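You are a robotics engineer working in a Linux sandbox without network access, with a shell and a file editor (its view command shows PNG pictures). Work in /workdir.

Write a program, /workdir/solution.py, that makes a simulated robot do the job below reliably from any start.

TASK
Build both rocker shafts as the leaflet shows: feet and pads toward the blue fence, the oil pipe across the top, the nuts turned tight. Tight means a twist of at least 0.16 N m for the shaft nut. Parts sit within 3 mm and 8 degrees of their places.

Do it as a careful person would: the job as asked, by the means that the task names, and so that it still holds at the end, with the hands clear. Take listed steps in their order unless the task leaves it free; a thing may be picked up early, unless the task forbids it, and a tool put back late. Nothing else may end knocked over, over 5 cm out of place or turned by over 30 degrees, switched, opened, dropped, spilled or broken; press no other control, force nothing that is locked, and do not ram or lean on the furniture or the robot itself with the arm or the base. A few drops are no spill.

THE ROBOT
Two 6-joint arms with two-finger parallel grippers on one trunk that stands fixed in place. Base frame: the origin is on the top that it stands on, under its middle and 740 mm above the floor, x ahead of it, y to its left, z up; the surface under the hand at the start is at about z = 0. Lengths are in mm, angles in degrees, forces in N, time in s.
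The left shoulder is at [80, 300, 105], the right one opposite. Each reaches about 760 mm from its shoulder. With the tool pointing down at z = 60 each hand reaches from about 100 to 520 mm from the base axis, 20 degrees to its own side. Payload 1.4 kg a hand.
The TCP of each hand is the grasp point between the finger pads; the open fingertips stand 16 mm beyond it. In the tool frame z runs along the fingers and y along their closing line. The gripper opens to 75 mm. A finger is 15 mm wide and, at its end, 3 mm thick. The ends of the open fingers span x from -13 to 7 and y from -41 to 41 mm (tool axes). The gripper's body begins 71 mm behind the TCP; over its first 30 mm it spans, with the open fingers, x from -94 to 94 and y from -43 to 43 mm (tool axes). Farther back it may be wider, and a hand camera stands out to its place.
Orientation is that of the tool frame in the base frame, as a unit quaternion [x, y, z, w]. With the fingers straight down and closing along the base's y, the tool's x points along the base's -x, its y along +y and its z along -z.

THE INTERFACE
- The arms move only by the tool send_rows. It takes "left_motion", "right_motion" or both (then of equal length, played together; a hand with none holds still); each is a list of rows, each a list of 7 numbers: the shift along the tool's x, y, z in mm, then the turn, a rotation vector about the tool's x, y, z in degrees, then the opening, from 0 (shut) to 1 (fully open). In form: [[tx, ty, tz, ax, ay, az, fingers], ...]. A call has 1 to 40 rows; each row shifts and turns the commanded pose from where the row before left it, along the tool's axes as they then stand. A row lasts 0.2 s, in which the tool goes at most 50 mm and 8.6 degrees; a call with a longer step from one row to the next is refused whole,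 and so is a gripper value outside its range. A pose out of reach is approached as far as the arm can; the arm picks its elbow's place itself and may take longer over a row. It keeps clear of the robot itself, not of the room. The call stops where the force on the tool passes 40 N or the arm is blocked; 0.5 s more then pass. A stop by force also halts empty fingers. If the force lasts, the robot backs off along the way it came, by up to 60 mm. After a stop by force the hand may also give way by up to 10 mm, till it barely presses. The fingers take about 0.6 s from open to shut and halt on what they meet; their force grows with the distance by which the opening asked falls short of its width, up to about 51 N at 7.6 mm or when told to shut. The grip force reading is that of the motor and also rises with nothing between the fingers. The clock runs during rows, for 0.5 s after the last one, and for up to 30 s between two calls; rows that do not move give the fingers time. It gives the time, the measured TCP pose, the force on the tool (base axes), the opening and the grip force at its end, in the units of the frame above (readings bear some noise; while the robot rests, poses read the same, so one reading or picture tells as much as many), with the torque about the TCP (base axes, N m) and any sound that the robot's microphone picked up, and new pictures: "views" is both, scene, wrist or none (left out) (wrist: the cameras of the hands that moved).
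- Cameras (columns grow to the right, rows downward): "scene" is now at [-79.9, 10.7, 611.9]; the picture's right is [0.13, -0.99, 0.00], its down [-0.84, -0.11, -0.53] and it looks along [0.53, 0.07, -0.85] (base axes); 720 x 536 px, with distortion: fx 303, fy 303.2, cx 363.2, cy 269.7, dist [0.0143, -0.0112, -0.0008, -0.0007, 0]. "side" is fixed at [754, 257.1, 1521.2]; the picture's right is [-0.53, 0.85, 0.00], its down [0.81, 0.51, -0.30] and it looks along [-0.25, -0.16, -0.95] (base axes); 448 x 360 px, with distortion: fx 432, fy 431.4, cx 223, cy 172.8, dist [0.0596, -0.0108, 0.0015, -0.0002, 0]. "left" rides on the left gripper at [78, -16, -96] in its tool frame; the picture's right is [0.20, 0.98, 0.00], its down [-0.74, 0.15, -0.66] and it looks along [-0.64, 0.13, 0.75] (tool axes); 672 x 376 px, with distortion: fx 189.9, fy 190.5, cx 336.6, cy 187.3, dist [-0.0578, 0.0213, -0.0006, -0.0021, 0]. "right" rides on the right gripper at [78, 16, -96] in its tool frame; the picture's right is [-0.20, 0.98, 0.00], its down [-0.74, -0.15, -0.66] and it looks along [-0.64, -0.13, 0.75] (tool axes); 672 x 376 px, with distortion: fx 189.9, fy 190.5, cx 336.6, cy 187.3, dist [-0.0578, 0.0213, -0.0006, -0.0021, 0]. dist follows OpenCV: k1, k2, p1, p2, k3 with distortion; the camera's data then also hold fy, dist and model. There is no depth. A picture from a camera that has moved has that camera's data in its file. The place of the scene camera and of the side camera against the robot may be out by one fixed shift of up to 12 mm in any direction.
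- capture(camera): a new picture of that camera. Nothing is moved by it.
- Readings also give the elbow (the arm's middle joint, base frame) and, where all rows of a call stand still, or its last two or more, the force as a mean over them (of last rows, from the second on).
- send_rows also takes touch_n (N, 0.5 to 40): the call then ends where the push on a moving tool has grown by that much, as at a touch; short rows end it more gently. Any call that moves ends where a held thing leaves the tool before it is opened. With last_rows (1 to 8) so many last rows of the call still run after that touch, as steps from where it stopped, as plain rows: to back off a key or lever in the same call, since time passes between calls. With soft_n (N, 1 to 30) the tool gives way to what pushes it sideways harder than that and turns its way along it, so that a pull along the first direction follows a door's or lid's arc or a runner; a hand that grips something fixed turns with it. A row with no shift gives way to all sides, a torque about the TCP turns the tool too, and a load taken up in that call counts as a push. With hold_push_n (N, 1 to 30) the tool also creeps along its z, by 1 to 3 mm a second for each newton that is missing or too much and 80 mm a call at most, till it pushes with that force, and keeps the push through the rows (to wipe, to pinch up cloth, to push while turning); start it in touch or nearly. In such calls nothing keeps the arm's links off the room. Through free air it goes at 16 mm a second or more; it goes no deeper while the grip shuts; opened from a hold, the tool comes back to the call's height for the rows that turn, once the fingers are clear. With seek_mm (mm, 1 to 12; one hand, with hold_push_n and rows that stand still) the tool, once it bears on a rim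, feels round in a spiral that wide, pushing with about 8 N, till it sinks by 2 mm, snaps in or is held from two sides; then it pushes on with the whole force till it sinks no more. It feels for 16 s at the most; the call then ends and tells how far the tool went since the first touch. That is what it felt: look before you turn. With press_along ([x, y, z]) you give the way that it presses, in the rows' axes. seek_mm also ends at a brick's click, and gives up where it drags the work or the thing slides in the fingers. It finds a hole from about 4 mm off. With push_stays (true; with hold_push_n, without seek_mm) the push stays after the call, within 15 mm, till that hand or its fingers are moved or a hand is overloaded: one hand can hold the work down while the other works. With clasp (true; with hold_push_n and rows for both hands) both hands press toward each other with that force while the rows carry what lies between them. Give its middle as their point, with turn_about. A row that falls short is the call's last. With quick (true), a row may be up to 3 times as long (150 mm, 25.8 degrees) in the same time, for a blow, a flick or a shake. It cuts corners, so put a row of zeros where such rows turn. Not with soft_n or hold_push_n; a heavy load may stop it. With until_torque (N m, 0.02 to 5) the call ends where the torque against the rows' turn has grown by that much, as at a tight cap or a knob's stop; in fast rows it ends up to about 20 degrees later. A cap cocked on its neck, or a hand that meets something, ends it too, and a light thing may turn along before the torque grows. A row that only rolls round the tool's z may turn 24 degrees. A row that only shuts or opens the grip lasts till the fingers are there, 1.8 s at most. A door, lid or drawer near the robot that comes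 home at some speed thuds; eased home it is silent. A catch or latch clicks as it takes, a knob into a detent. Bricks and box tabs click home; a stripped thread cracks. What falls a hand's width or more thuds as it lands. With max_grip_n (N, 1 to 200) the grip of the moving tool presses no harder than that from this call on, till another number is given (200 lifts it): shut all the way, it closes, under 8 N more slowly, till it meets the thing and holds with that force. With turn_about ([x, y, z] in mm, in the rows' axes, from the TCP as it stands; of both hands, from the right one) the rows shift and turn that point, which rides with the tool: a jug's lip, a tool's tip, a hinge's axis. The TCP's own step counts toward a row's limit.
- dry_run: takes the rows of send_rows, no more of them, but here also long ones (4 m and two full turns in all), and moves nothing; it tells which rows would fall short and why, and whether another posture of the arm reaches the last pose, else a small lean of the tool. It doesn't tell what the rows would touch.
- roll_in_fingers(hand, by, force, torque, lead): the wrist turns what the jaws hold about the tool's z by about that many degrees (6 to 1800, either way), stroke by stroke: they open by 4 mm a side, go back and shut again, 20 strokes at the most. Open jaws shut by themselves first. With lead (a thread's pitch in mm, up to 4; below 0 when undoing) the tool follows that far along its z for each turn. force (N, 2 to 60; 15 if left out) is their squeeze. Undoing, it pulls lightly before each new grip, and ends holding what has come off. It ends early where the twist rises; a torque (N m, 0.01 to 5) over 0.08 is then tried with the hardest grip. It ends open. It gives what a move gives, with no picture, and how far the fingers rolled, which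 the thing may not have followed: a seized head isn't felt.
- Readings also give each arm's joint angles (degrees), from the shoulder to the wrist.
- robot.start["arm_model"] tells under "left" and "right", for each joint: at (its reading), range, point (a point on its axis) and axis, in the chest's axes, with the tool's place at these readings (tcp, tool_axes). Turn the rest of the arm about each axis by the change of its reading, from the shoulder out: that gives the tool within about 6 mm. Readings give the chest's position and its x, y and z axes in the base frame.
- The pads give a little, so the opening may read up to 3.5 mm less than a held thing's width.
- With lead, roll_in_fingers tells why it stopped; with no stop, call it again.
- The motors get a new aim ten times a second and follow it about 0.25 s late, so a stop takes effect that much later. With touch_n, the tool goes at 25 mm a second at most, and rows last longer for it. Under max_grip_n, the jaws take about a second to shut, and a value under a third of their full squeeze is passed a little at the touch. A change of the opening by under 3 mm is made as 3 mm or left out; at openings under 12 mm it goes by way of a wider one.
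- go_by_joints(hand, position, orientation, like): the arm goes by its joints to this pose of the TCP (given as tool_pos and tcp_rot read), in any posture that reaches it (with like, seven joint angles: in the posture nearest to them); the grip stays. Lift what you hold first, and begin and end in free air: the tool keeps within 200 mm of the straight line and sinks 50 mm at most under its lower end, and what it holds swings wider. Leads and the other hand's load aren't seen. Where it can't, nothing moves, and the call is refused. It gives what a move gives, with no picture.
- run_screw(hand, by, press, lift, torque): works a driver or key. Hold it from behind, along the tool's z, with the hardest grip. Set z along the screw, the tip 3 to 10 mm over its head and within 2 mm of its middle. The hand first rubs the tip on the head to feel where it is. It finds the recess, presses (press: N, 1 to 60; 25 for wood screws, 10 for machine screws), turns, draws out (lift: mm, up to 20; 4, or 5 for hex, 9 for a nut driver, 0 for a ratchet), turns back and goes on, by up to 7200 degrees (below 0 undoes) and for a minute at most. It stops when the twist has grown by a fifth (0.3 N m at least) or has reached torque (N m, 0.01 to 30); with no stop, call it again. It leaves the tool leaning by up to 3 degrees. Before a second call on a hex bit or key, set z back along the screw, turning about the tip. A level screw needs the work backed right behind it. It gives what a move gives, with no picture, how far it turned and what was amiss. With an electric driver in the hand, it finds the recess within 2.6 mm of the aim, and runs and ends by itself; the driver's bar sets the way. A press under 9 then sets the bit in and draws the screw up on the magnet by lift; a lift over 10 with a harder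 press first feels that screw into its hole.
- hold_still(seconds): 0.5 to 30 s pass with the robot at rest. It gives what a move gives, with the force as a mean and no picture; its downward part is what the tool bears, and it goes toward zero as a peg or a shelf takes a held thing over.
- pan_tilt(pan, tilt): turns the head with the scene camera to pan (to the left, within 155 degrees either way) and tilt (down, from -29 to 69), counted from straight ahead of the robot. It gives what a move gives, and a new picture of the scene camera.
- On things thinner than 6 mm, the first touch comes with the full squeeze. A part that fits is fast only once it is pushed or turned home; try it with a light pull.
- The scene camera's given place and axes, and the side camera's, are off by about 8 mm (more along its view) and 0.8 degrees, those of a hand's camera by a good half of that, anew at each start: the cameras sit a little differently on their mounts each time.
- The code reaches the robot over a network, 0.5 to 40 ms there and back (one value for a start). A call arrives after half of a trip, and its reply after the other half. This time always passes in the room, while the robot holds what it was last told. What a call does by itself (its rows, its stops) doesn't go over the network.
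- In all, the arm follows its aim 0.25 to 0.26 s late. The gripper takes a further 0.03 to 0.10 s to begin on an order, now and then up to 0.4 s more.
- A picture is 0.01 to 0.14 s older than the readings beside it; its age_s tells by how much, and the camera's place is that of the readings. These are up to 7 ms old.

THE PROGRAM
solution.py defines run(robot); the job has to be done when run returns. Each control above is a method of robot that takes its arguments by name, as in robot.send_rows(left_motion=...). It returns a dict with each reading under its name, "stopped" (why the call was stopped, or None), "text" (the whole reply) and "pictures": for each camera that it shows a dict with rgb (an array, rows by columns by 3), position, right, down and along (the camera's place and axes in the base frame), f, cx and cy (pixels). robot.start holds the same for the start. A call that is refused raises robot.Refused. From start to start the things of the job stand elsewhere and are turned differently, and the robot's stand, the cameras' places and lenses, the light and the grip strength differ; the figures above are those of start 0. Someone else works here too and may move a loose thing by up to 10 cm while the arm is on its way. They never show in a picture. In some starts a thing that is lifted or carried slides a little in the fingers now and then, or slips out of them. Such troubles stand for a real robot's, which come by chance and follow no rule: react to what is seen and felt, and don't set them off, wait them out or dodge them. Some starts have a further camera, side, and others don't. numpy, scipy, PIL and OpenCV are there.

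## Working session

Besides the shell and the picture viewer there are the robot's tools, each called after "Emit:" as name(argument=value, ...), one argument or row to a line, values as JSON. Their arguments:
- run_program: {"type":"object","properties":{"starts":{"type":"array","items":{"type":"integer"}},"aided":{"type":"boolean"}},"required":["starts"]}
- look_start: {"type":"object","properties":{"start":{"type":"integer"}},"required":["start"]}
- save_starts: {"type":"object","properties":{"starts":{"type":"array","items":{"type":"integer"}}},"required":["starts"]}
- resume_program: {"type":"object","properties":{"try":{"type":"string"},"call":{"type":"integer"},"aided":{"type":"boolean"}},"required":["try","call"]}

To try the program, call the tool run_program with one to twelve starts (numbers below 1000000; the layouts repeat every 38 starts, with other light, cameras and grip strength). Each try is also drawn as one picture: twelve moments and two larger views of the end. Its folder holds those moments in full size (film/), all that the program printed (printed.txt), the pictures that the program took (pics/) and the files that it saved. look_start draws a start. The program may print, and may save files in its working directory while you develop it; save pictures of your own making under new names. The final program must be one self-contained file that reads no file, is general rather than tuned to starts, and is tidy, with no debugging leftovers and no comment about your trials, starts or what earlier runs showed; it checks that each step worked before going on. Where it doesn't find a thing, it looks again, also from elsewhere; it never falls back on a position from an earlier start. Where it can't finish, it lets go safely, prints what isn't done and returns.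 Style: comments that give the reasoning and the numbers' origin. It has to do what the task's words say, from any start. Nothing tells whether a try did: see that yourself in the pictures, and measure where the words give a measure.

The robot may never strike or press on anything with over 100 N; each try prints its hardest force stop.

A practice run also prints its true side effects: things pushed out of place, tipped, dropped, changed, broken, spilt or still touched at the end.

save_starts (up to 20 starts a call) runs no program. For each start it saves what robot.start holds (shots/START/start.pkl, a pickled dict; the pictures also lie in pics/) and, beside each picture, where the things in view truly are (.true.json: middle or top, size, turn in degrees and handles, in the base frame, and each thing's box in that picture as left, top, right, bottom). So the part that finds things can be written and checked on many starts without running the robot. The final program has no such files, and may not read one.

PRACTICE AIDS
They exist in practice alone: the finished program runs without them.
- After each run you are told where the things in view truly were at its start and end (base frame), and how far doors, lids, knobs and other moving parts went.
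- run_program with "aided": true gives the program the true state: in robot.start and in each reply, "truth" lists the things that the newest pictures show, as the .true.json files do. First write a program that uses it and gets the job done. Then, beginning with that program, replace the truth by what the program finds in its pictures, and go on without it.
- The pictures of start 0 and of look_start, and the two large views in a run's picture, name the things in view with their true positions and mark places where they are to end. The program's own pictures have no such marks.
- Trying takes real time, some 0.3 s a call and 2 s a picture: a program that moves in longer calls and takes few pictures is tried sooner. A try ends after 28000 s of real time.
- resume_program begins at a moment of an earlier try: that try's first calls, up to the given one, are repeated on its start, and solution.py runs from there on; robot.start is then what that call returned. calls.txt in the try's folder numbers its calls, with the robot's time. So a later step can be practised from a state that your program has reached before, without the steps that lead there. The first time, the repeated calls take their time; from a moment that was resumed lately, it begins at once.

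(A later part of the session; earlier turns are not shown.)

```bash
cd /workdir; cat src/h_find.py; cat dev/h.py dev/t38.py
```

```text
# ----------------------------------------------------------------------------
# Finding the loose parts. The bench is green, and so are the parts' sides, which mirror it; but
# their top faces are grey, black or brass, so these stand out in red against green.
# ----------------------------------------------------------------------------
FOUND = 0.5     # the share of a shape's edges that a picture shows where the thing is there
CLOSE_SEARCH = ((1.5, 1000, 1.0),)
CLOSE_WIDTHS = (1.5, 1.2, 0.9, 0.7, 0.6, 0.6)
LIKELY = 0.8    # the trust that the head camera's pictures give to true parts, and seldom to anything else
EXAMINED = 2.0  # the trust in a part for which all the ways in which it could lie have been tried
CELL = 2.0      # mm; the bench is searched in a view from straight above, with cells of this size
MAP_STEP = 10.0
BOX_TOP = 105.0     # the boxes on the bench are about 80 mm high
BENCH = np.stack(np.meshgrid(np.arange(-250, 951, MAP_STEP), np.arange(-1100, 1101, MAP_STEP), [0.0]), -1)[:, :, 0]
WORK_AREA = 650.0   # parts are sought within an arm's length of the fixture


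class Part:
    """trust tells how well it was seen; from 1 on there is little doubt of its kind and pose."""

    def __init__(self, kind, frame, trust=0.0):
        self.kind, self.frame, self.trust = kind, frame, trust

    def outline(self):
        """Its discs: x, y and radius."""
        return np.array(self.kind.blocks(self.frame))[:, [0, 1, 6]]

    def overlaps(self, other):
        a, b = self.outline()[:, None], other.outline()
        return (norm(a[..., :2] - b[:, :2], axis=2) < a[..., 2] + b[:, 2] - 5).any()


def templates(kind):
    """For each yaw: weights that add up the top face and take off a band round it.

    The band counts more than the face, so that the edge of a large grey thing scores nothing.
    """
    reach = np.ceil(((norm(kind.discs[:, :2], axis=1) + kind.discs[:, 2]).max() + 6) / CELL) * CELL
    steps = np.arange(-reach, reach + 0.1, CELL)
    grid = np.stack(np.meshgrid(steps, steps, [kind.height - 3.0]), -1).reshape(-1, 3)
    out = {}
    for yaw in np.arange(0, kind.period or 1, 4 if kind is PIPE else 10):
        points = grid @ turn(2, yaw)
        outside = np.min([(points @ planes[:, :3].T - planes[:, 3])[:, :-2].max(1)
                          for planes in kind.shape.solids], 0)
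        face = (outside < -0.3) & (np.min([norm(points[:, :2] - (x, 0), axis=1) - r
                                           for x, r in kind.bores], 0) > 0.3)
        band = (outside > 1.2) & (outside < 5.5)
        out[yaw] = (face / face.sum() - 1.25 * band / band.sum()).reshape(len(steps), -1).astype(np.float32)
    return out


TEMPLATES = {kind: templates(kind) for kind in KINDS}


def against_bench(view):
    """A picture's brightness and redness over those of the bench."""
    green = (view.tones[..., 1] < -0.2) & (view.tones[..., 2] < 0.05) & (view.mask == 0)
    level = np.median(view.tones[green], 0) if green.any() else np.zeros(3)
    return view.tones - level.astype(np.float32)


def pixel_size(eye, focal, points):
    """How many mm a pixel covers on level faces at these points, the slant taken in."""
    far = norm(points - eye, axis=-1)
    return far / focal * np.sqrt(far / np.maximum(eye[..., 2] - points[..., 2], 1))


def colour_doubt(part, view, tones, shown=True):
    """By how much the colours speak against a part. The bounds are those of some 700 sightings."""
    kind = part.kind
    pixels = view.project(place(part.frame, kind.face))
    shown = view.shows(pixels) & shown
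    if shown.sum() < 4:
        return 0.25
    bright, _, blue = np.median(sample(tones, pixels[shown]), 0)
    doubt = 4 * max(0, blue + 0.1 if kind in (WASHER, PIPE) else -0.02 - blue)       # brass or steel
    low, high = {PEDESTAL: (-0.1, 1), INLET: (-0.2, 1), EXHAUST: (-2, -0.3), SLEEVE: (-2, 0),
                 NUT: (-0.4, 1)}.get(kind, (-2, 1))
    if kind is WASHER and part.trust < EXAMINED and part.frame[2, 3] < SEAT_Z:
        # On the rack, and only there, blue shows through it.
        hole = view.project(place(part.frame, np.c_[circle(0, 0, 4), np.full(16, 2)]))
        doubt += 0.3 * ((np.median(sample(tones, hole)[:, 2]) > 0.03) != (part.frame[2, 3] > RACK_Z / 2))
    return doubt + 0.7 * max(0, low - bright, bright - high)


def judge(view, tones, kind, frame, contrast):
    """Fit a part's edges from about this pose, and tell how far it can be trusted."""
    camera = inv(view.frame) @ frame
    fit = Fit(view, kind.shape, lambda x: camera @ flat(x[..., 0], x[..., 1], 0, x[..., 2]),
              [2.5, 2.5, 6 if kind.period else 1e-3]).refine((1.5, 1.0, 0.7, 0.6))
    part = Part(kind, frame @ flat(*fit.x[:2], 0, fit.x[2]))
    # What is seen with its surroundings cut off may be a piece of something larger.
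    around = np.vstack([np.c_[circle(x, y, radius + 6, 8), np.full(8, top)] for x, y, radius, top in kind.discs])
    whole = view.shows(view.project(place(part.frame, around))).mean()
    blur = pixel_size(view.frame[:3, 3], view.focal[0], frame[:3, 3])
    match = fit.support + 0.5 * contrast - colour_doubt(part, view, tones) - (1 - whole)
    part.features = (match, contrast, fit.support, colour_doubt(part, view, tones), whole, blur)   # dev
    if fit.support > FOUND and match > 0.7:
        # Coarse pictures flatter a fit, and a small ring also fits the hub of a large part.
        part.trust = (match + 0.3 - 0.2 * max(blur, 1.2) + 0.08 * (len(kind.discs) > 1)
                      + 0.25 * (kind is PIPE))
    return part


def find_parts(view, coarsest):
    """The parts that a picture shows at a pixel size up to coarsest."""
    tones = against_bench(view)
    grey, brass = (np.clip((tones[..., 1] - low) / span, 0, 1) for low, span in ((0.08, 0.26), (0.2, 0.35)))
    eye = view.frame[:3, 3]
    near = BENCH[view.shows(view.project(BENCH)) & (pixel_size(eye, view.focal[0], BENCH) < coarsest)]
    if not len(near):
        return []
    xs, ys = (np.arange(near[:, k].min() - 60, near[:, k].max() + 60, CELL) for k in (0, 1))
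    found = []
    for kind, z in [(kind, 0) for kind in KINDS] + [(WASHER, RACK_Z)]:
        grid = np.stack(np.meshgrid(xs, ys, [z + kind.height - 1.0]), -1)[:, :, 0]
        pixels = view.project(grid)
        shown = view.shows(pixels)
        above = np.where(shown, sample(brass if kind in (WASHER, PIPE) else grey, pixels), 0.2)
        scores = np.array([cv2.filter2D(above.astype(np.float32), -1, t) for t in TEMPLATES[kind].values()])
        best = scores.max(0) * (shown & (pixel_size(eye, view.focal[0], grid) < coarsest))
        peaks = np.argwhere((best > 0.27) & (best == cv2.dilate(best, np.ones((9, 9)))))
        for i, j in sorted(map(tuple, peaks), key=lambda at: -best[at])[:24]:
            frame = flat(xs[j], ys[i], z, list(TEMPLATES[kind])[scores[:, i, j].argmax()])
            if colour_doubt(Part(kind, frame), view, tones) < 0.45:
                # Seen from afar, a rocker's two ends look much alike.
                found += [judge(view, tones, kind, frame @ flat(0, 0, 0, yaw), best[i, j])
                          for yaw in {INLET: (0, 180), EXHAUST: (0, 180), NUT: (0, 30)}.get(kind, (0,))]
    return without_doubles([part for part in found if part.trust > 0])


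def fit_loosely(view, kind, frame, spread, blockers=()):
    """A fit that shifts a part and turns it about its centre, in the base's axes."""
    centre = pose(at=place(frame, kind.centre[None])[0])
    before, after = inv(view.frame) @ centre, inv(centre) @ frame
    return Fit(view, kind.shape, lambda x: before @ nudge(x) @ after, spread,
               [(shape, inv(frame) @ at) for shape, at in blockers])


def fit_twice(views, kind, frame, blockers, propped=False):
    """Fit a part to two views: the evidence, the lesser support and the pose. A propped part
    lies on something or leans against it."""
    covariance, fits = np.diag(np.square([2.0, 2, 2, 10, 10, 5] if propped else [2, 2, 0.5, 0.7, 0.7, 5])), []
    ray = frame[:3, 3] - views[0].frame[:3, 3]
    covariance[:3, :3] += propped * np.outer(ray, ray) * 0.06 ** 2
    for view in (*views, views[0]):
        fit = fit_loosely(view, kind, frame, covariance, blockers)
        if len(fits) < 2:
            fit.search(((2, 1000, 1.0), (1.2, 500, 0.4)))
        fits.append(fit.refine(CLOSE_WIDTHS))
        # The arm's place is known to about 0.7 mm and 0.3 degrees in each view.
        frame, covariance = view.frame @ fit.frame_of(fit.x), fit.covariance() + np.diag([0.5] * 3 + [0.1] * 3)
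    return sum(fit.evidence() for fit in fits[1:]), min(fit.support for fit in fits[1:]), frame


def guesses(view, kind, spot):
    """The likeliest poses of a part that rests in any way near the spot."""
    spread = 12 + kind.radius / 5
    fits = [fit_loosely(view, kind, flat(*spot, yaw) @ rest, [spread, spread, 0.3, 0.3, 0.3, 8])
            .search(((3, int(8 * spread ** 2), 1.0), (1.5, 500, 0.3))).refine(CLOSE_WIDTHS[:3])
            for rest in kind.rests for yaw in range(0, 360, 15)]
    kept = []
    for fit in sorted(fits, key=Fit.evidence, reverse=True):
        frame = view.frame @ fit.frame_of(fit.x)
        # Poses count as different where some of one's inner points lie outside the other.
        if all((kind.gaps(carried(inv(other) @ frame, kind.balls)) + kind.balls[:, 3]).max() > 0 for other in kept):
            kept.append(frame)
    return kept[:8]


def find_fallen(views, kind, spots, work):
    """From two close views: the evidence for a part that lies in any way at one of the spots, and
    that part or None."""
    best, blockers, tones = (8.0, None), work.blockers(), [against_bench(view) for view in views]
    inner = np.vstack([kind.balls[:, :3], kind.centre]) @ np.eye(3, 4)      # these can't be inside the fixture
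    for spot, order in product(spots, (views, views[::-1])):
        for guess, propped in product(guesses(order[0], kind, spot), (False, True)):
            evidence, support, frame = fit_twice(order, kind, guess, blockers, propped)
            low = lowest(frame, kind.balls)
            if lean_of(frame) < 4:
                frame = flat(*frame[:2, 3], frame[2, 3] * (low > 4), yaw_of(frame))
            part = Part(kind, frame, EXAMINED)
            # A looser fit always meets more edges, so it has to be plainly better.
            evidence -= propped * (0.15 * abs(evidence) + 2)
            if (evidence > best[0] and support > 0.45 and -3 < low < SEAT_Z
                    and block_gaps(work.blocks(), carried(frame, inner)).min() > -2
                    and min(colour_doubt(part, *seen) for seen in zip(views, tones)) < 0.35):
                best = (evidence, part)
                part.features = (support, propped, min(colour_doubt(part, *seen) for seen in zip(views, tones)))   # dev
    return best


def without_doubles(parts):
    kept = []
    for part in sorted(parts, key=lambda part: -part.trust):
        if not any(part.overlaps(other) for other in kept):
            kept.append(part)
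    return kept


class Bench:
    """The loose parts, and maps of the bench: what is bare, what stands on it, where something odd
    lies that is no known part, and (unseen) the chance that the pictures would have missed a part."""

    def __init__(self, fixture):
        self.parts = []
        self.unseen = np.ones(BENCH.shape[:2], np.float32)
        self.bare, self.taken, self.card, self.odd = np.zeros((4,) + self.unseen.shape, bool)
        self.behind = place(inv(fixture), BENCH)[..., 1] > PLATE[3] + 30
        self.middle = fixture[:3, 3]
        self.to_large = self.to_tall = np.full(self.unseen.shape, 999, np.float32)

    def count(self, kind, trust=LIKELY):
        return sum(part.kind is kind and part.trust >= trust for part in self.parts)

    def take_in(self, view, coarsest):
        """Bring the parts and the maps up to date with a picture in which all else is masked."""
        eye = view.frame[:3, 3]
        found = [part for part in find_parts(view, coarsest) if self.has_room(part.frame[:3, 3])]
        note("  found", *["%s(%d,%d)%.2f" % (p.kind.name[:3], *p.frame[:2, 3], p.trust) for p in found], parts=(view, found))
        for part in self.parts:     # what should show and doesn't, loses trust
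            points = place(part.frame, part.kind.balls[:, :3])
            if (lean_of(part.frame) < 1 and view.shows(view.project(points)).all()
                    and pixel_size(eye, view.focal[0], points).max() < 0.8 * coarsest
                    and not any(new.kind is part.kind and new.overlaps(part) for new in found)):
                part.trust -= 0.35
        self.parts = without_doubles(found + [part for part in self.parts if part.trust > 0.3])
        blur = pixel_size(eye, view.focal[0], BENCH)
        pixels = view.project(BENCH + (0, 0, 10))
        shown = view.shows(pixels) & (blur < coarsest)
        inside = cv2.erode(shown.astype(np.uint8), np.ones((5, 5))) > 0
        self.unseen *= np.where(inside, np.clip(0.1 * blur ** 1.5, 0.1, 0.8), 1)
        red = sample(cv2.blur(against_bench(view), (3, 3)), pixels)[..., 1]
        rest = view.without([b for part in self.parts + found if part.trust >= 1 for b in part.kind.blocks(part.frame)])
        self.odd = np.where(shown, (red > 0.22) & rest.shows(pixels), self.odd)

    def stray(self, blocks, near, reach, radius):
        """The middle of an odd patch of about this radius within reach of near, or None. The blocks
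        are accounted for."""
        cells = BENCH[self.odd & self.has_room(BENCH) & (self.to_large > 30) & (BENCH[..., 0] > 20)
                      & (norm(BENCH - near, axis=2) < reach)]
        cells = cells[block_gaps(blocks, np.c_[cells, 0 * cells[:, 0]]) > 0]
        if not len(cells):
            return None
        close = norm(cells[:, None] - cells, axis=2) < radius + 10
        spot = cells[np.argmax(np.minimum(close.sum(1), 4) / (150 + norm(cells - near, axis=1)))]
        for _ in range(4):
            spot = cells[norm(cells - spot, axis=1) < radius + 10].mean(0)
        return spot

    def map_things(self, view):
        """Note from a head camera picture what is bare and where large things stand (the leaflet,
        boxes, the back rail). With no depth, all that they hide counts as theirs."""
        pixels = view.project(BENCH)
        _, red, blue = np.moveaxis(sample(cv2.blur(against_bench(view), (3, 3)), pixels), -1, 0)
        shown = view.shows(pixels)
        self.bare |= shown & (red < 0.15) & (np.abs(blue) < 0.12)
        self.taken |= shown & (red > 0.24)
        self.card |= shown & (red > 0.6) & (blue < -0.12)

        def wider_than(cells, count):
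            return cv2.morphologyEx(cells.astype(np.uint8), cv2.MORPH_OPEN, np.ones((count, count)))

        large = wider_than(self.taken & ~self.bare & self.behind, 5)
        # What the arms hide between two large things counts as large, too.
        large = wider_than(1 - wider_than(1 - large, 21) > self.bare, 5)
        # The cardboard boxes are low; the widening takes in their labels.
        tall = wider_than(large > cv2.dilate(wider_than(self.card, 3), np.ones((9, 9))), 5)
        self.to_large, self.to_tall = (MAP_STEP * (cv2.distanceTransform(1 - cells, cv2.DIST_L2, 5) - 0.5)
                                       for cells in (large, tall))

    def look_up(self, chart, points):
        return sample(chart, (points[..., :2] - BENCH[0, 0, :2]) / MAP_STEP)

    def has_room(self, points):
        return (self.look_up(self.to_large, points) > 0) & (norm(points - self.middle, axis=-1) < WORK_AREA)

    def big(self, balls):
        """How far these balls keep from the large things."""
        return np.minimum(np.maximum(self.look_up(self.to_large, balls), balls[..., 2] - BOX_TOP),
                          self.look_up(self.to_tall, balls)) - balls[..., 3]

    def is_bare(self, balls):
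        bare = cv2.medianBlur(self.bare.astype(np.uint8), 3)
        return MAP_STEP * self.look_up(cv2.distanceTransform(bare, cv2.DIST_L2, 5), balls) > balls[..., 3] + 10


def lookouts(arm, room, points, sizes, weights, blockers, clearance=28):
    """Clear postures from which the arm's camera shows these balls, and how well it shows each.

    The arm's present posture is the first of them.
    """
    draw = np.random.default_rng(int(arm.q.sum() * 100) % 1000)
    count = 20000
    around = points[draw.choice(len(points), count, p=weights / weights.sum())]
    q = arm.chain.solve(pose(attitude(draw.uniform(-180, 180, count), draw.uniform(0, 50, count)),
                             around + draw.uniform((-220, -220, 20), (220, 220, 230), (count, 3))))
    ahead = np.abs(q[:, 0] * SIDE[arm.hand] - 8) < 96       # neither behind the mast nor behind the robot
    q = np.vstack([arm.q, q[ahead & (leeway(q) > 5)][:3000]])
    cameras = arm.chain.tool(q) @ arm.mount
    seen = place(inv(cameras), points)
    margin = sample(cv2.distanceTransform(1 - arm.sample_view.mask, cv2.DIST_L2, 3), arm.sample_view.pixels(seen))
    focal = arm.sample_view.focal[0]
    blur = pixel_size(cameras[:, None, :3, 3], focal, points)
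    # Near the picture's rim things are drawn larger, by their depth rather than their distance.
    quality = (seen[..., 2] > 70) * (margin * seen[..., 2] > sizes * focal) * np.clip(2.4 - blur, 0, 1.5)
    best = np.argsort(-(quality @ weights)[1:])[:500] + 1
    best = np.r_[0, best[room.clearance(arm.chain, q[best], finger_balls(FULL_GAP)) > clearance][:120]]
    for k in best:
        shown = quality[k] > 0
        quality[k, shown] *= in_sight(cameras[k, :3, 3], points[shown], blockers)
    return q[best], quality[best]

# ---- dev harness
import pickle,time,io,zlib,traceback
np.set_printoptions(suppress=True,linewidth=200,precision=1)
LOG=[]; CALLS=[]; NOTES=[]; SNAP={}
def note(*a,fit=None,parts=None):
    if parts is not None and hasattr(parts[0],'log'):
        l=parts[0].log; l['mask']=np.packbits(parts[0].mask); l['frame']=parts[0].frame.copy(); l['tag']+=' find'
        l['px']=np.vstack([np.zeros((0,2))]+[parts[0].project(place(p.frame,p.kind.shape.points[::2])) for p in parts[1]]); l['found']=[(p.kind.name,p.frame,p.trust,p.features) for p in parts[1]]
    s=' '.join('%.2f'%x if isinstance(x,(float,np.floating)) else str(x) for x in a)
    NOTES.append('%4d p%-3d %s'%(CALLS[-1]['n'] if CALLS else 0,len(LOG)-1,s))
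    if fit is not None and hasattr(fit.view,'log'):
        l=fit.view.log; l['px']=np.vstack([l.get('px',np.zeros((0,2))),fit.visible(fit.x)[1]]); l['tag']=(l['tag']+' '+str(a[0]).strip())[:28]
def look(self):
    p=self.robot.capture(camera=self.hand)['pictures'][self.hand]
    v=View(p); v.cover_gripper(self.mount,self.gap); v.frame=self.tool@self.mount
    p=dict(p); p['jpg']=cv2.imencode('.webp',p.pop('rgb'),[cv2.IMWRITE_WEBP_QUALITY,101])[1]
    LOG.append(dict(cam=self.hand,h=self.hand,tag='',pic=p,frame=v.frame.copy(),mount=self.mount,gap=self.gap,q=self.q.copy(),n=CALLS[-1]['n'],
       chain=dict(vars(self.chain)),kind=self.kind and self.kind.name,hold=self.hold)); v.log=LOG[-1]
    return v
Arm.look=look
class Spy:
    def __init__(s,robot,n=0): s.r=robot; s.start=robot.start; s.Refused=robot.Refused; s.n=n
    def __getattr__(s,name):
        def call(**k):
            out=getattr(s.r,name)(**k); s.n+=name!='dry_run'
            CALLS.append(dict(n=s.n,name=name,args=k,out={a:b for a,b in out.items() if a!='pictures'}))
            if out.get('stopped'): note('STOP',out['stopped'])
            if 'scene' in out.get('pictures',{}):
                p=dict(out['pictures']['scene']); p['jpg']=cv2.imencode('.webp',p.pop('rgb'),[cv2.IMWRITE_WEBP_QUALITY,101])[1]; LOG.append(dict(cam='scene',tag='scene',pic=p,n=s.n))
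            return out
        return call
_send=Arm.send
def send(self,commands,**o):
    try: return _send(self,commands,**o)
    finally: CALLS[-1].update(h=self.hand,cmds=np.array(commands),motors=self.motors.copy(),tool=self.tool)
Arm.send=send
CLS=lambda:{k:v for k,v in globals().items() if isinstance(v,type) and v.__module__==Arm.__module__}
def freeze(o):
    if isinstance(o,Kind): return ('@kind',o.name)
    if isinstance(o,Spy): return ('@robot',)
    if type(o).__name__ in CLS(): return ('@obj',type(o).__name__,id(o),{k:freeze(v) for k,v in vars(o).items() if k not in ('tones','slants','rgb','log')})
    if isinstance(o,list): return [freeze(x) for x in o]
    if isinstance(o,dict): return {freeze(k):freeze(v) for k,v in o.items()}
    return o.copy() if isinstance(o,np.ndarray) else o
def thaw(o,robot,seen):
    if isinstance(o,tuple) and o and isinstance(o[0],str) and o[0][:1]=='@':
        if o[0]=='@kind': return [k for k in KINDS if k.name==o[1]][0]
        if o[0]=='@robot': return robot
        if o[2] not in seen: seen[o[2]]=x=object.__new__(CLS()[o[1]]); vars(x).update({k:thaw(v,robot,seen) for k,v in o[3].items()})
        return seen[o[2]]
    if isinstance(o,list): return [thaw(x,robot,seen) for x in o]
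    if isinstance(o,dict): return {thaw(k,robot,seen):thaw(v,robot,seen) for k,v in o.items()}
    return o
def snap(job): SNAP[job.robot.n]=zlib.compress(pickle.dumps(freeze(job)),1); note('SNAP',job.robot.n,len(job.work.fitted),'clock',[c['out']['clock'] for c in CALLS if 'clock' in c['out']][-1:])
def restore(robot,run,n):
    job=thaw(pickle.loads(zlib.decompress(pickle.load(open('/workdir/runs/%s/log.pkl'%run,'rb'))['snap'][n])),robot,{})
    for a in job.arms.values(): a.command=None; a.bound_for=None; a.trail=[]; a.arrival=None
    vars(job).setdefault('setbacks',[]); vars(job).setdefault('lost_at',{}); vars(job).setdefault('last_place',None)
    if job.bench.bare.shape!=BENCH.shape[:2]: old=job.bench; job.bench=Bench(job.work.fixture); job.bench.parts=old.parts; job.stale=True
    vars(job.bench).setdefault('odd',job.bench.bare&False)
    return job
def save(**k):
    pickle.dump(dict(log=LOG,calls=CALLS,snap=SNAP,**k),open('log.pkl','wb')); open('notes.txt','w').write('\n'.join(NOTES)+'\n')
_head=Job.head_view
def head_view(s,*a):
    v=_head(s,*a); v.log=LOG[-1]; return v
Job.head_view=head_view
_step,_run,_check=Job.step,run,Job.check_rockers
UPTO=99; RESUME=None; JOB=[]
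def step(s,kind,shaft):
    JOB[:]=[s]; s.asked=getattr(s,'asked',0)+1
    if s.asked<=len(s.work.fitted): return
    if vars(s).pop('stale',0): s.overlook(s.head_views())
    snap(s)
    if len(s.work.fitted)>=UPTO: raise Trouble('enough')
    _step(s,kind,shaft)
def check(s):
    if s.asked<len(s.work.fitted): return []
    snap(s); return _check(s)
Job.step,Job.check_rockers=step,check
def run(robot):
    spy=Spy(robot,RESUME[1] if RESUME else 0)
    if RESUME:
        Job.__init__=lambda s,r:vars(s).update(vars(restore(r,*RESUME)),asked=0); Job.prepare=lambda s:None
    try: _run(spy)
    except Exception: note('CRASH',traceback.format_exc()); raise
    finally: save(fixture=JOB and JOB[0].work.fixture,parts=JOB and [(p.kind.name,p.frame,p.trust) for p in JOB[0].bench.parts])
from lib import *
exec(compile(open('h.py').read(),'h.py','exec'))
j=restore(None,'033_start163',362)
for xy in ((790,584),(795,588),(760,570),(740,555),(720,545)):
  p=Part(INLET,flat(*xy,0,-13.2),2.0); room=j.room(); P=Pinches(p)
  for a in j.arms.values():
        t=time.time(); m,T,w=best_drag(a.chain,room,p); pm=(P.marks+visit_marks(a.chain,room,p.frame@P.tools,P.gaps)).max()
        if np.isfinite(m):
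            W=p.frame@T; print(p.frame[:2,3],a.hand,'pinch %.1f mark %.1f'%(pm,m),'tip',place(T,FINGERS[:4,:3]).mean(0),'z row',W[2,:3],'way',w,'fall %.1f'%(lowest(W,FINGERS[FINGERS[:,2]==1])-lowest(W,FINGERS[:4])),'q',a.chain.solve(W),'%.1fs'%(time.time()-t))
        else: print(p.frame[:2,3],a.hand,'none',pm)
```

```bash
cd /workdir; cat src/e_room.py; sed -n 1,187p src/c_parts.py
```

```text
# ----------------------------------------------------------------------------
# The room: what the arms must keep clear of, and ways through it.
# ----------------------------------------------------------------------------
def block(frame, x0, x1, y0, y1, top, radius=0.0):
    """Something that stands on the bench: a rectangle of the frame, widened by radius."""
    x, y, _ = place(frame, np.array([[(x0 + x1) / 2, (y0 + y1) / 2, 0]]))[0]
    yaw = np.radians(yaw_of(frame))
    return (x, y, np.cos(yaw), np.sin(yaw), (x1 - x0) / 2, (y1 - y0) / 2, radius, top)


def post(x, y, radius, top):
    return (x, y, 1.0, 0.0, 0.0, 0.0, radius, top)


def corner_gap(a, b):
    """The signed distance from a corner, for points that lie a and b outside its two faces."""
    return np.hypot(np.maximum(a, 0), np.maximum(b, 0)) + np.minimum(np.maximum(a, b), 0)


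def block_gaps(blocks, balls):
    """The distance from the nearest block for each of balls[..., (x, y, z, radius)]."""
    x, y, z, size = (np.ascontiguousarray(balls[..., k], np.float32) for k in range(4))
    gaps = np.full(x.shape, 99.0, np.float32)
    if not x.size:
        return gaps
    low, high, lowest = [(v - size).min() for v in (x, y)], [(v + size).max() for v in (x, y)], (z - size).min()
    for bx, by, cos, sin, half_x, half_y, radius, top in np.array(blocks, np.float32):
        reach = half_x + half_y + radius + 40
        if lowest > top + 40 or not (low[0] - reach < bx < high[0] + reach
                                     and low[1] - reach < by < high[1] + reach):
            continue
        u = np.abs((x - bx) * cos + (y - by) * sin) - half_x
        v = np.abs((y - by) * cos - (x - bx) * sin) - half_y
        gaps = np.minimum(gaps, corner_gap(corner_gap(u, v) - radius, z - top) - size)
    return gaps


def shut_fingers():
    """Both fingers as small balls (x, y, z, radius) along their edges, in the tool frame."""
    balls = []
    for z in (14.5, 8, 1, -7, -16, -25, -34, -43, -52, -61, -70):
        thick = np.interp(-z, [*-FINGER_Z, 52], [*FINGER_THICK, 28]) - 1.5
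        back = np.interp(-z, [*-FINGER_Z, 70], [*FINGER_BACK, -90]) + 1.5
        face = FINGER_FACE - 1
        section = [(face, thick), (back, 1.5 + 0.05 * (16 - z))]
        if z < 5:
            section += [(face, 1.5), ((face + back) / 2, 0.5 * thick + 2)]
        if z < -20:
            section += [(face, thick / 2), (0.75 * face + 0.25 * back, 0.75 * thick + 1),
                        (0.25 * face + 0.75 * back, 0.25 * thick + 3)]
        balls += [(x, side * y, z, 1.5) for x, y in section for side in (-1, 1)]
    return np.array(balls)


FINGERS = shut_fingers()


def finger_balls(gap, balls=FINGERS):
    """Balls of the shut fingers at this opening, or at each of these openings."""
    return balls + np.sign(balls[:, 1:2]) * np.multiply.outer(gap, [[0, 0.5, 0, 0]])


def body_balls(hand):
    """The gripper's body (x from -94 to 8, y within 43, from z = -71 back), camera and wrist."""
    camera = nominal_mount(hand)[:3, 3]
    balls = [(x, y, -84, 14) for x in (-80, -61, -43, -24, -6) for y in (-30, -10, 10, 30)]
    balls += [(x, 0, -76, 12) for x in range(-78, 0, 14)]       # the fingers' drive, between them
    balls += [(-44.5, 0, z, r) for z, r in ((-122, 48), (-150, 38), (-175, 38))]
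    balls += [(*camera, 21)] + [(x, camera[1] * x / 78, -108, 13) for x in (18, 38, 58)]
    return np.array(balls, float)


def carried(frames, balls):
    """Balls of a frame (or of a stack of frames) in the frame above it."""
    at = place(frames, balls[..., :3])
    return np.concatenate([at, np.broadcast_to(balls[..., 3:], at.shape[:-1] + (1,))], -1)


def arm_balls(chain, q):
    """The gripper's body, then the links, in the arm's own frame."""
    shoulder, elbow, wrist, pivot, tool, _ = chain.links(q)
    # The motor of the wrist's yaw stands out along that joint's axis.
    motor = pivot + 80 / WRIST * np.cross(pivot - wrist, turn(2, q[:, 0])[..., 1])
    crank = elbow - 60 * (turn(2, q[:, 0]) @ turn(1, q[:, 1] + q[:, 2]))[..., 0]    # where the forearm begins
    arm = [np.c_[a + t * (b - a), np.full(len(a), r)] for a, b, r, shares in (
        (shoulder, elbow, 45, (0.25, 0.5, 0.75, 1)), (crank, wrist, 42, (0, 0.25, 0.5, 0.75, 1)),
        (elbow, wrist, 42, (0.17, 0.33, 0.5, 0.67, 0.83)),
        (wrist, pivot, 38, (0.5, 1)), (pivot, motor, 36, (0.6, 1))) for t in shares]
    return np.concatenate([carried(tool, body_balls(chain.hand)), np.stack(arm, 1)], 1)


def segment_gaps(a, b, balls):
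    """The distances of balls[n, m] from the segments a[n] to b[n]."""
    along, offset = (b - a)[:, None], balls[..., :3] - a[:, None]
    share = np.clip((offset * along).sum(-1) / (along ** 2).sum(-1), 0, 1)
    return norm(offset - share[..., None] * along, axis=-1) - balls[..., 3]


PARKING = {hand: np.array([100.0 * side, -10, 100, 85, 0, 0]) for hand, side in SIDE.items()}   # turned aside
RAISED = np.array([0.0, -30, 90, 85, 0, 0])     # the hand 280 mm up, and all within 215 mm of the base axis
MAST = [post(0, 0, 35, 700), post(0, 0, 50, 75)]
TRUNK = MAST + [post(*base[:2], 48, 140) for base in BASE.values()]
# The robot won't let a hand come as near to the arms' bases as it could; these bounds are dry_run's.
KEEP_OUT = [b for base in BASE.values()
            for b in (post(*base[:2], 60, 140), block(pose(at=base), -20, 20, -83, 83, 66, 28))]


def parked_gaps(hand, balls):
    """The distance from the upper arm of this parked arm, and from its shoulder's motor."""
    shoulder, elbow = links(hand, PARKING[hand][None])[:2]
    x, y, z = np.moveaxis(balls[..., :3] - shoulder, -1, 0)
    return np.minimum(segment_gaps(shoulder, elbow, balls) - 50,
                      corner_gap(np.abs(x) - 62, np.hypot(y, z) - 42) - balls[..., 3])


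class Room:
    """Blocks on the bench. big(balls) tells the distance from the large things round it, and
    setbacks are the (hand, pose) pairs from which something has gone wrong."""

    def __init__(self, blocks, big=None, setbacks=()):
        self.blocks, self.big, self.setbacks = list(blocks), big, setbacks

    def dislike(self, chain, tools):
        """What is taken off the mark of poses within about 30 mm and 20 degrees of a setback."""
        offs = [six(inv(tool) @ tools) / (30, 30, 30, 20, 20, 20)
                for hand, tool in self.setbacks if hand == chain.hand]
        return sum(8 * np.exp(-(off ** 2).sum(-1)) for off in offs)

    def gaps(self, balls, bench=True):
        gaps = block_gaps(self.blocks, balls)
        if self.big is not None:
            gaps = np.minimum(gaps, self.big(balls))
        return np.minimum(gaps, balls[..., 2] - balls[..., 3]) if bench else gaps

    def bulk(self, chain, q):
        """How far the gripper's body and the arm keep from the room and from the robot."""
        shoulder, elbow, *_, base = chain.links(q)
        every = arm_balls(chain, q)
        body = every[:, :len(body_balls(chain.hand))]
        other = OTHER[chain.hand]
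        own = np.minimum(block_gaps(KEEP_OUT, body), segment_gaps(shoulder, elbow, body) - 50)
        return np.minimum(own.min(1), np.min([
            self.gaps(carried(base, every)), block_gaps(MAST + [post(*BASE[other][:2], 56, 140)], every),
            parked_gaps(other, every)], (0, 2)))

    def tips(self, chain, tool, balls, bench=True):
        """How far the fingers, or what they hold, keep from the room and from the robot."""
        balls = carried(tool, balls)
        own = carried(inv(chain.links(np.zeros(6))[-1]), balls)
        return np.min([self.gaps(balls, bench), block_gaps(MAST + KEEP_OUT, own),
                       parked_gaps(OTHER[chain.hand], own) - 6], (0, -1))

    def clearance(self, chain, q, balls):
        return np.minimum(self.bulk(chain, q), self.tips(chain, chain.tool(q), balls))


def joint_line(a, b, step):
    steps = int(norm((b - a) * JOINT_TRAVEL) / step) + 1
    return a + (b - a) * np.arange(steps + 1)[:, None] / steps


def find_way(room, chain, start, goal, balls, margin=22.0):
    """Joint postures from start to goal with clear straight joint moves between them, or None.

    Near an end that is itself closer than the margin, the way need only open out from it.
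    """
    ends = np.array([start, goal])
    end_gaps = room.clearance(chain, ends, balls)

    def clear(a, b):
        line = joint_line(a, b, 12)
        apart = norm((line[:, None] - ends) * JOINT_TRAVEL, axis=2)
        need = np.minimum((end_gaps - 1 + 0.12 * np.maximum(apart - 15, 0)).min(1), margin)
        return leeway(line).min() > min(0, leeway(ends).min() - 1) and all(
            (room.clearance(chain, line[part], balls) >= need[part]).all()
            for part in (slice(1, None, 4), slice(None)))

    if clear(start, goal):
        return [start, goal]
    # Stops on the way: the ends raised and drawn in, and postures scattered round the direct line.
    draw = np.random.default_rng(0)
    stops = [q + (0, -back, back - lift - fold, fold, 0, 0) for q in (start, (start + goal) / 2, goal)
             for back in (0, 12, 28) for lift in (0, 10, 22, 38) for fold in (0, -15)]
    stops += [np.r_[q[0], bent, q[4:]] for q in np.linspace(start, goal, 6)
              for bent in (RAISED[1:4], (-12, 85, 75), (5, 60, 70), (20, 45, 55))]
    stops += list(start + draw.random((160, 1)) * (goal - start) + (0, -12, -5, -5, 0, 0)
                  + draw.normal(size=(160, 6)) * (22, 20, 20, 18, 15, 25))
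    stops = np.clip(stops, JOINT_LOW + (3, 45, 28, 3, 3, 3), JOINT_HIGH - 3)
    stops = stops[(room.clearance(chain, stops, balls) > margin + 4) & (leeway(stops) > 2)]
    nodes = np.vstack([ends, stops])
    lengths = norm((nodes[:, None] - nodes) * JOINT_TRAVEL, axis=2)
    lengths = 20 + lengths + lengths ** 2 / 300     # short legs are the likelier to be clear
    checked = set()
    for _ in range(1500):   # the shortest way so far is checked, and blocked legs are struck out
        total, before = dijkstra(lengths, indices=0, return_predecessors=True)
        if not np.isfinite(total[1]):
            break
        way = [1]
        while way[-1]:
            way.append(before[way[-1]])
        blocked = [leg for leg in zip(way, way[1:]) if leg not in checked and not clear(*nodes[list(leg)])]
        checked.update(zip(way, way[1:]))
        for leg in blocked:
            lengths[leg] = lengths[leg[::-1]] = np.inf
        if not blocked:
            stops, way = list(nodes[way]), [start]
            while len(stops) > 1:   # stops that aren't needed are left out
                k = next((k for k in range(len(stops) - 2) if clear(way[-1], stops[k])), len(stops) - 2)
                way.append(stops[k])
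                stops = stops[:k + 1]
            return way
    return None


def fixture_blocks(fixture):
    """The plate and its bolts, the fence with the ribs behind it (as steps), the shafts' blocks."""
    x0, x1, y0, y1, _, top = FENCE
    return ([block(fixture, *PLATE[:4], PLATE[5]), block(fixture, x0, x1, y0, y1, top)]
            + [block(fixture, x, x, y, y, 22, 8.5) for x in BOLT_X for y in BOLT_Y]
            + [block(fixture, x0, x1, y0, y, z) for y, z in ((46, 125), (57, 92), (68, 58))]
            + [block(fixture, x + BLOCK[0], x + BLOCK[1], *BLOCK[2:4], SEAT_Z) for x in SHAFT_X])


def shaft_blocks(fixture, x):
    return [block(fixture, x, x, 0, 0, SHOULDER_Z, SHAFT_RADIUS),
            block(fixture, x, x, 0, 0, STUD_TOP, STUD_RADIUS + 1)]


# ----------------------------------------------------------------------------
# The parts, measured from hand camera pictures. A part's origin is the middle of its bore's lower
# end (the pipe's: midway between its eyes), and in its place it has the fixture's axes.
# ----------------------------------------------------------------------------
PITCHES = (*range(5, 50, 5), 48)    # beyond that the camera would touch the bench


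class Hold:
    """A way to hold a part; tool is the tool's pose in the part's frame."""

    def __init__(self, x, y, toe, heading, off, pitch, width):
        heading = heading + off
        self.pitch, self.width, self.toe, self.middle = pitch, width, toe, np.array([x, y, toe + 6, 1])
        self.awkward = 0.1 * abs(off)
        rot = attitude(heading, pitch)
        # The fingers' lowest corner lies so far behind (x, y) that the pads are centred on it.
        corner = np.array([x, y, toe]) - (8 - 0.22 * pitch) * turn(2, heading)[:, 0]
        self.tool = pose(rot, corner - rot @ (FINGER_FACE, 0, FINGER_Z[0]))

    def rolled(self, angle, z):
        """The same hold on a round bar that runs along x at the height z, turned about it."""
        hold, swing = copy(self), pose(at=(0, 0, z)) @ pose(turn(0, angle)) @ pose(at=(0, 0, -z))
        hold.tool, hold.middle = swing @ self.tool, swing @ self.middle
        hold.pitch, hold.awkward = 180 - lean_of(hold.tool), 0.15 * abs(angle)
        return hold

    def at(self, frames):
        """The tool's poses for a part that lies at frames; the fingertips stay over the bench."""
        tools = frames @ self.tool
        tools[..., 2, 3] += np.maximum(0, -self.toe - frames[..., 2, 3])
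        return tools


class Kind:
    """period: the turn after which it looks the same (0 for round parts).

    discs (x, y, radius, top) cover it from above. A grip is (x, y, heading, play, width): the
    fingers close across the heading, which may be off by play before they touch the part elsewhere.
    toe is the fingertips' height over the part's underside. pinches (x, y, z, heading, roll, width)
    are all the lines along which fingers could close on it, if only to shift it on the bench.
    downs are its directions that may point down after a fall, unless it looks upright again.
    """

    def __init__(self, name, height, period, toe, discs, grips, pinches, downs):
        self.name, self.height, self.period = name, height, period
        self.middle = max(height / 2, toe + 5)
        self.turns = np.arange(0, 360, period or 15)
        self.holds = [Hold(x, y, toe, heading, off, pitch, width) for x, y, heading, play, width in grips
                      for off in np.unique(np.linspace(-play, play, 5)) for pitch in PITCHES]
        self.discs, self.pinches, self.shape = np.array(discs, float), np.array(pinches, float), Shape()
        self.bores, self.face = [], np.zeros((0, 3))    # face: points on its top, to read its colour at
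        self.balls = np.array([(x + u, y + v, z, size) for x, y, radius, top in self.discs
                               for size in [min(4, top / 2)] for z in {size, top - size}
                               for u, v in circle(0, 0, radius - size, 8 if radius > 9 else 1 + 3 * (radius > 5))])
        self.centre = (self.balls[:, :3].min(0) + self.balls[:, :3].max(0)) / 2
        self.radius = (norm(self.balls[:, :3] - self.centre, axis=1) + self.balls[:, 3]).max()
        self.rests = []         # its poses with the centre over the origin
        for down in [(0, 0, -1), *downs]:
            rest = pose(Rotation.align_vectors([(0, 0, -1)], [down])[0].as_matrix()) @ pose(at=-self.centre)
            self.rests.append(shifted(rest, (0, 0, -lowest(rest, self.balls))))

    def blocks(self, frame):
        """Posts that cover it, however it lies."""
        x, y, radius, top = self.discs.T
        cos, sin = abs(frame[2, 2]), norm(frame[2, :2])
        return [post(u, v, r + sin * h, w + cos * h + sin * r)
                for (u, v, w), r, h in zip(place(frame, np.c_[x, y, top / 2]), radius, top / 2)]

    def gaps(self, balls):
        """How far balls of its own frame keep from it; below 0 inside."""
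        x, y, radius, top = self.discs.T
        side = np.hypot(balls[..., :1] - x, balls[..., 1:2] - y) - radius
        return corner_gap(side, np.abs(balls[..., 2:3] - top / 2) - top / 2).min(-1) - balls[..., 3]

    def ring(self, x, outer, bore, low, high, arcs=((0, 360),)):
        for start, end in arcs:
            self.shape.arc(x, 0, high, outer, (end - start) // 15, start, end)
            self.shape.arc(x, 0, low, outer, (end - start) // 24, start, end)
        for z in (low, high):
            self.shape.arc(x, 0, z, bore, 16)
        self.shape.rod((x, 0, low), (x, 0, high), outer + 0.25, int((high - low) / 4) + 1)
        self.shape.prism(circle(x, 0, outer, 24), low, high)
        self.bores.append((x, bore))
        self.face = np.vstack([self.face, np.c_[circle(x, 0, 0.4 * bore + 0.6 * outer), np.full(16, high)]])

    def wall(self, a, b, low, high, count):
        self.shape.line((*a, high), (*b, high), count)
        self.shape.line((*a, low), (*b, low), (count + 1) // 2)


def make_round(name, outer, height, toe):
    kind = Kind(name, height, 0, toe, [(0, 0, outer, height)], [(0, 0, 0, 0, 2 * outer)],
                [(0, 0, height / 2, 0, 0, 2 * outer)], [(0, 1, 0)])
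    kind.ring(0, outer - 0.15, 10.3, 0.3, height - 0.3)
    return kind


def make_pedestal():
    kind = Kind("pedestal", 22, 360, 5,
                [(0, 0, 17, 22), (-9, 20, 9, 22), (9, 20, 9, 22), (0, 20, 9, 22),
                 (-19, 25.4, 4, 22), (19, 25.4, 4, 22)],
                [(0, 0, 90, 10, 34), (0, 0, 270, 12, 34), (0, 6, 0, 0, 46.4), (0, 6, 180, 0, 46.4)],
                [(0, 0, 11, 90, 0, 34), (0, 6, 11, 0, 0, 46.4)], [(0, 1, 0), (1, -0.25, 0)])
    kind.ring(0, 16.75, 10.45, 0.2, 21.9, ((135, 405),))
    kind.shape.prism([(-22.9, 21.7), (22.9, 21.7), (22.9, 29.4), (-22.9, 29.4)], 0, 21.9)
    kind.shape.prism([(-12.9, 12), (12.9, 12), (17.1, 21.7), (-17.1, 21.7)], 0, 21.9)
    kind.wall((-22.9, 29.4), (22.9, 29.4), 0, 21.9, 12)
    for s in (-1, 1):
        outline = [(s * 12.9, 12), (s * 17.1, 21.7), (s * 22.9, 21.7), (s * 22.9, 29.4)]
        for a, b in zip(outline, outline[1:]):
            kind.wall(a, b, 0, 21.9, 2)
        for corner in outline[2:]:
            kind.shape.line((*corner, 0), (*corner, 21.9), 3)
    return kind


def make_rocker(name, length):
    pad = 8 - length
    kind = Kind(name, 16, 360, 3.5,
                [(0, 0, 17, 16), (-22, 0, 9.5, 15), (-34, 0, 8, 15), (pad, 5.5, 9.5, 15), (22, 0, 9, 15),
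                 (36, 0, 8, 16), (36, -12, 7, 15), (36, 15, 5, 13)],
                [(0, 0, 0, 25, 34), (0, 0, 180, 25, 34)],
                [(0, 0, 8, heading, 0, 34) for heading in (-20, 0, 20)]
                + [(-34, 0, 8, 0, 0, 15), (pad, 5.5, 8, 0, 0, 17.5), (22, 0, 8, 0, 0, 17),
                   (-22, 0, 8, 0, 90, 13), (0, 0, 8, 0, 90, 16)], [(0, 0, 1), (0, 1, 0), (-0.1, -1, 0)])
    kind.ring(0, 16.7, 10.3, 0.3, 15.7, ((42, 138), (222, 318)))
    shape = kind.shape
    shape.prism([(-length, -3.6), (-12, -10.5), (-12, 10.5), (-length, 3.6)], 1.5, 14.2)
    shape.prism([(12, -10.7), (29, -6.8), (29, 6.8), (12, 10.7)], 1.5, 14.2)
    shape.prism(circle(pad, 6.2, 7.9), 1.5, 14.2)
    shape.prism([(29, -7), (43, -7), (43, 7), (29, 7)], 1.5, 14.2)
    kind.face = np.array([(x, y, 14.2) for x in np.linspace(pad, 26, 12) for y in (-2, 2) if abs(x) > 17])
    kind.wall((-length, -3.6), (-13, -10.4), 1.5, 14.2, 12)
    kind.wall((-13, 10.4), (pad + 9, 6.2), 1.5, 14.2, 8)
    kind.wall((-length, -3.6), (-length, 6.2), 1.5, 14.2, 2)
    for z in (1.5, 14.2):
        shape.arc(pad, 6.2, z, 7.9, 8, 0, 180)
    shape.line((-length, -3.6, 1.5), (-length, -3.6, 14.2), 3)
    for s in (-1, 1):
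        kind.wall((13, s * 10.5), (26, s * 7.4), 1.5, 14.2, 4)
    shape.rod((36, -5, 8), (36, 6, 8), 6.8, 3)      # the adjuster's boss, and its screw
    shape.rod((36, 8, 8), (36, 17, 8), 3.9, 3)
    for y in (-18, 20.3):
        shape.line((34, y, 8), (38, y, 8), 2)
    return kind


def make_pipe():
    kind = Kind("pipe", 8, 180, 10,
                [(s * x, 0, r, top) for s in (-1, 1) for x, r, top in (
                    (65, 14, 8), (47, 5, 8), (38, 5, 9), (29, 5, 17), (20, 5, 24), (12, 5, 24), (4, 5, 24))],
                [(0, 0, 0, 0, 8)],
                [(x, 0, z, 0, roll, 8) for x, z in ((0, 19.5), (42, 4)) for roll in range(0, 180, 20)]
                + [(65, 0, 4, heading, 0, 27.5) for heading in (-40, -20, 0, 20, 40)], [(0, 0.81, 0.59)])
    # Straight ahead of an arm, the wrist can only bring the pipe to the studs leaning toward the fence.
    kind.holds += [hold.rolled(angle, 19.5) for hold in kind.holds[1:7] for angle in (-30, -15, 15, 30)]
    kind.shape.rod((-19, 0, 19.5), (19, 0, 19.5), 4, 10)
    for s in (-1, 1):
        kind.ring(s * 65, 13.6, 6.65, 0.3, 7.7)
        kind.shape.prism([(s * 44 + u, v) for u, v in ((-9, -3), (9, -3), (9, 3), (-9, 3))], 1, 6)
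        kind.shape.rod((s * 50, 0, 4), (s * 37, 0, 4), 4, 3)
        kind.shape.rod((s * 33, 0, 6.2), (s * 23, 0, 17.3), 4, 3)
    return kind


def make_nut():
    kind = Kind("nut", 15, 60, 4, [(0, 0, 11.5, 15)], [(0, 0, 0, 0, 19)], [(0, 0, 8, 0, 0, 19), (0, 0, 8, 30, 0, 22)],
                [(0, 1, 0.12), (0, 0, 1)])
    corners = circle(0, 0, 10.9, 6)
    kind.shape.prism(corners, 0, 15)
    kind.bores, kind.face = [(0, 5.55)], np.c_[circle(0, 0, 7.8), np.full(16, 15)]
    for z in (0, 15):
        kind.shape.arc(0, 0, z, 5.55, 12)
    kind.shape.arc(0, 0, 0.6, 11.2, 14)             # the flange
    for a, b in zip(corners, np.roll(corners, 1, 0)):
        kind.shape.line((*a, 15), (*b, 15), 4)
        kind.shape.line((*a, 2), (*a, 15), 2)
    return kind


PEDESTAL, PIPE, NUT = make_pedestal(), make_pipe(), make_nut()
INLET, EXHAUST = make_rocker("inlet rocker", 59.6), make_rocker("exhaust rocker", 51.6)
WASHER, SLEEVE = make_round("washer", 16, 4, -4), make_round("sleeve", 14, 24, 6)
KINDS = (PEDESTAL, INLET, EXHAUST, WASHER, SLEEVE, PIPE, NUT)
RACK_Z = 12.0       # the washers lie on the ridges of a rack
```

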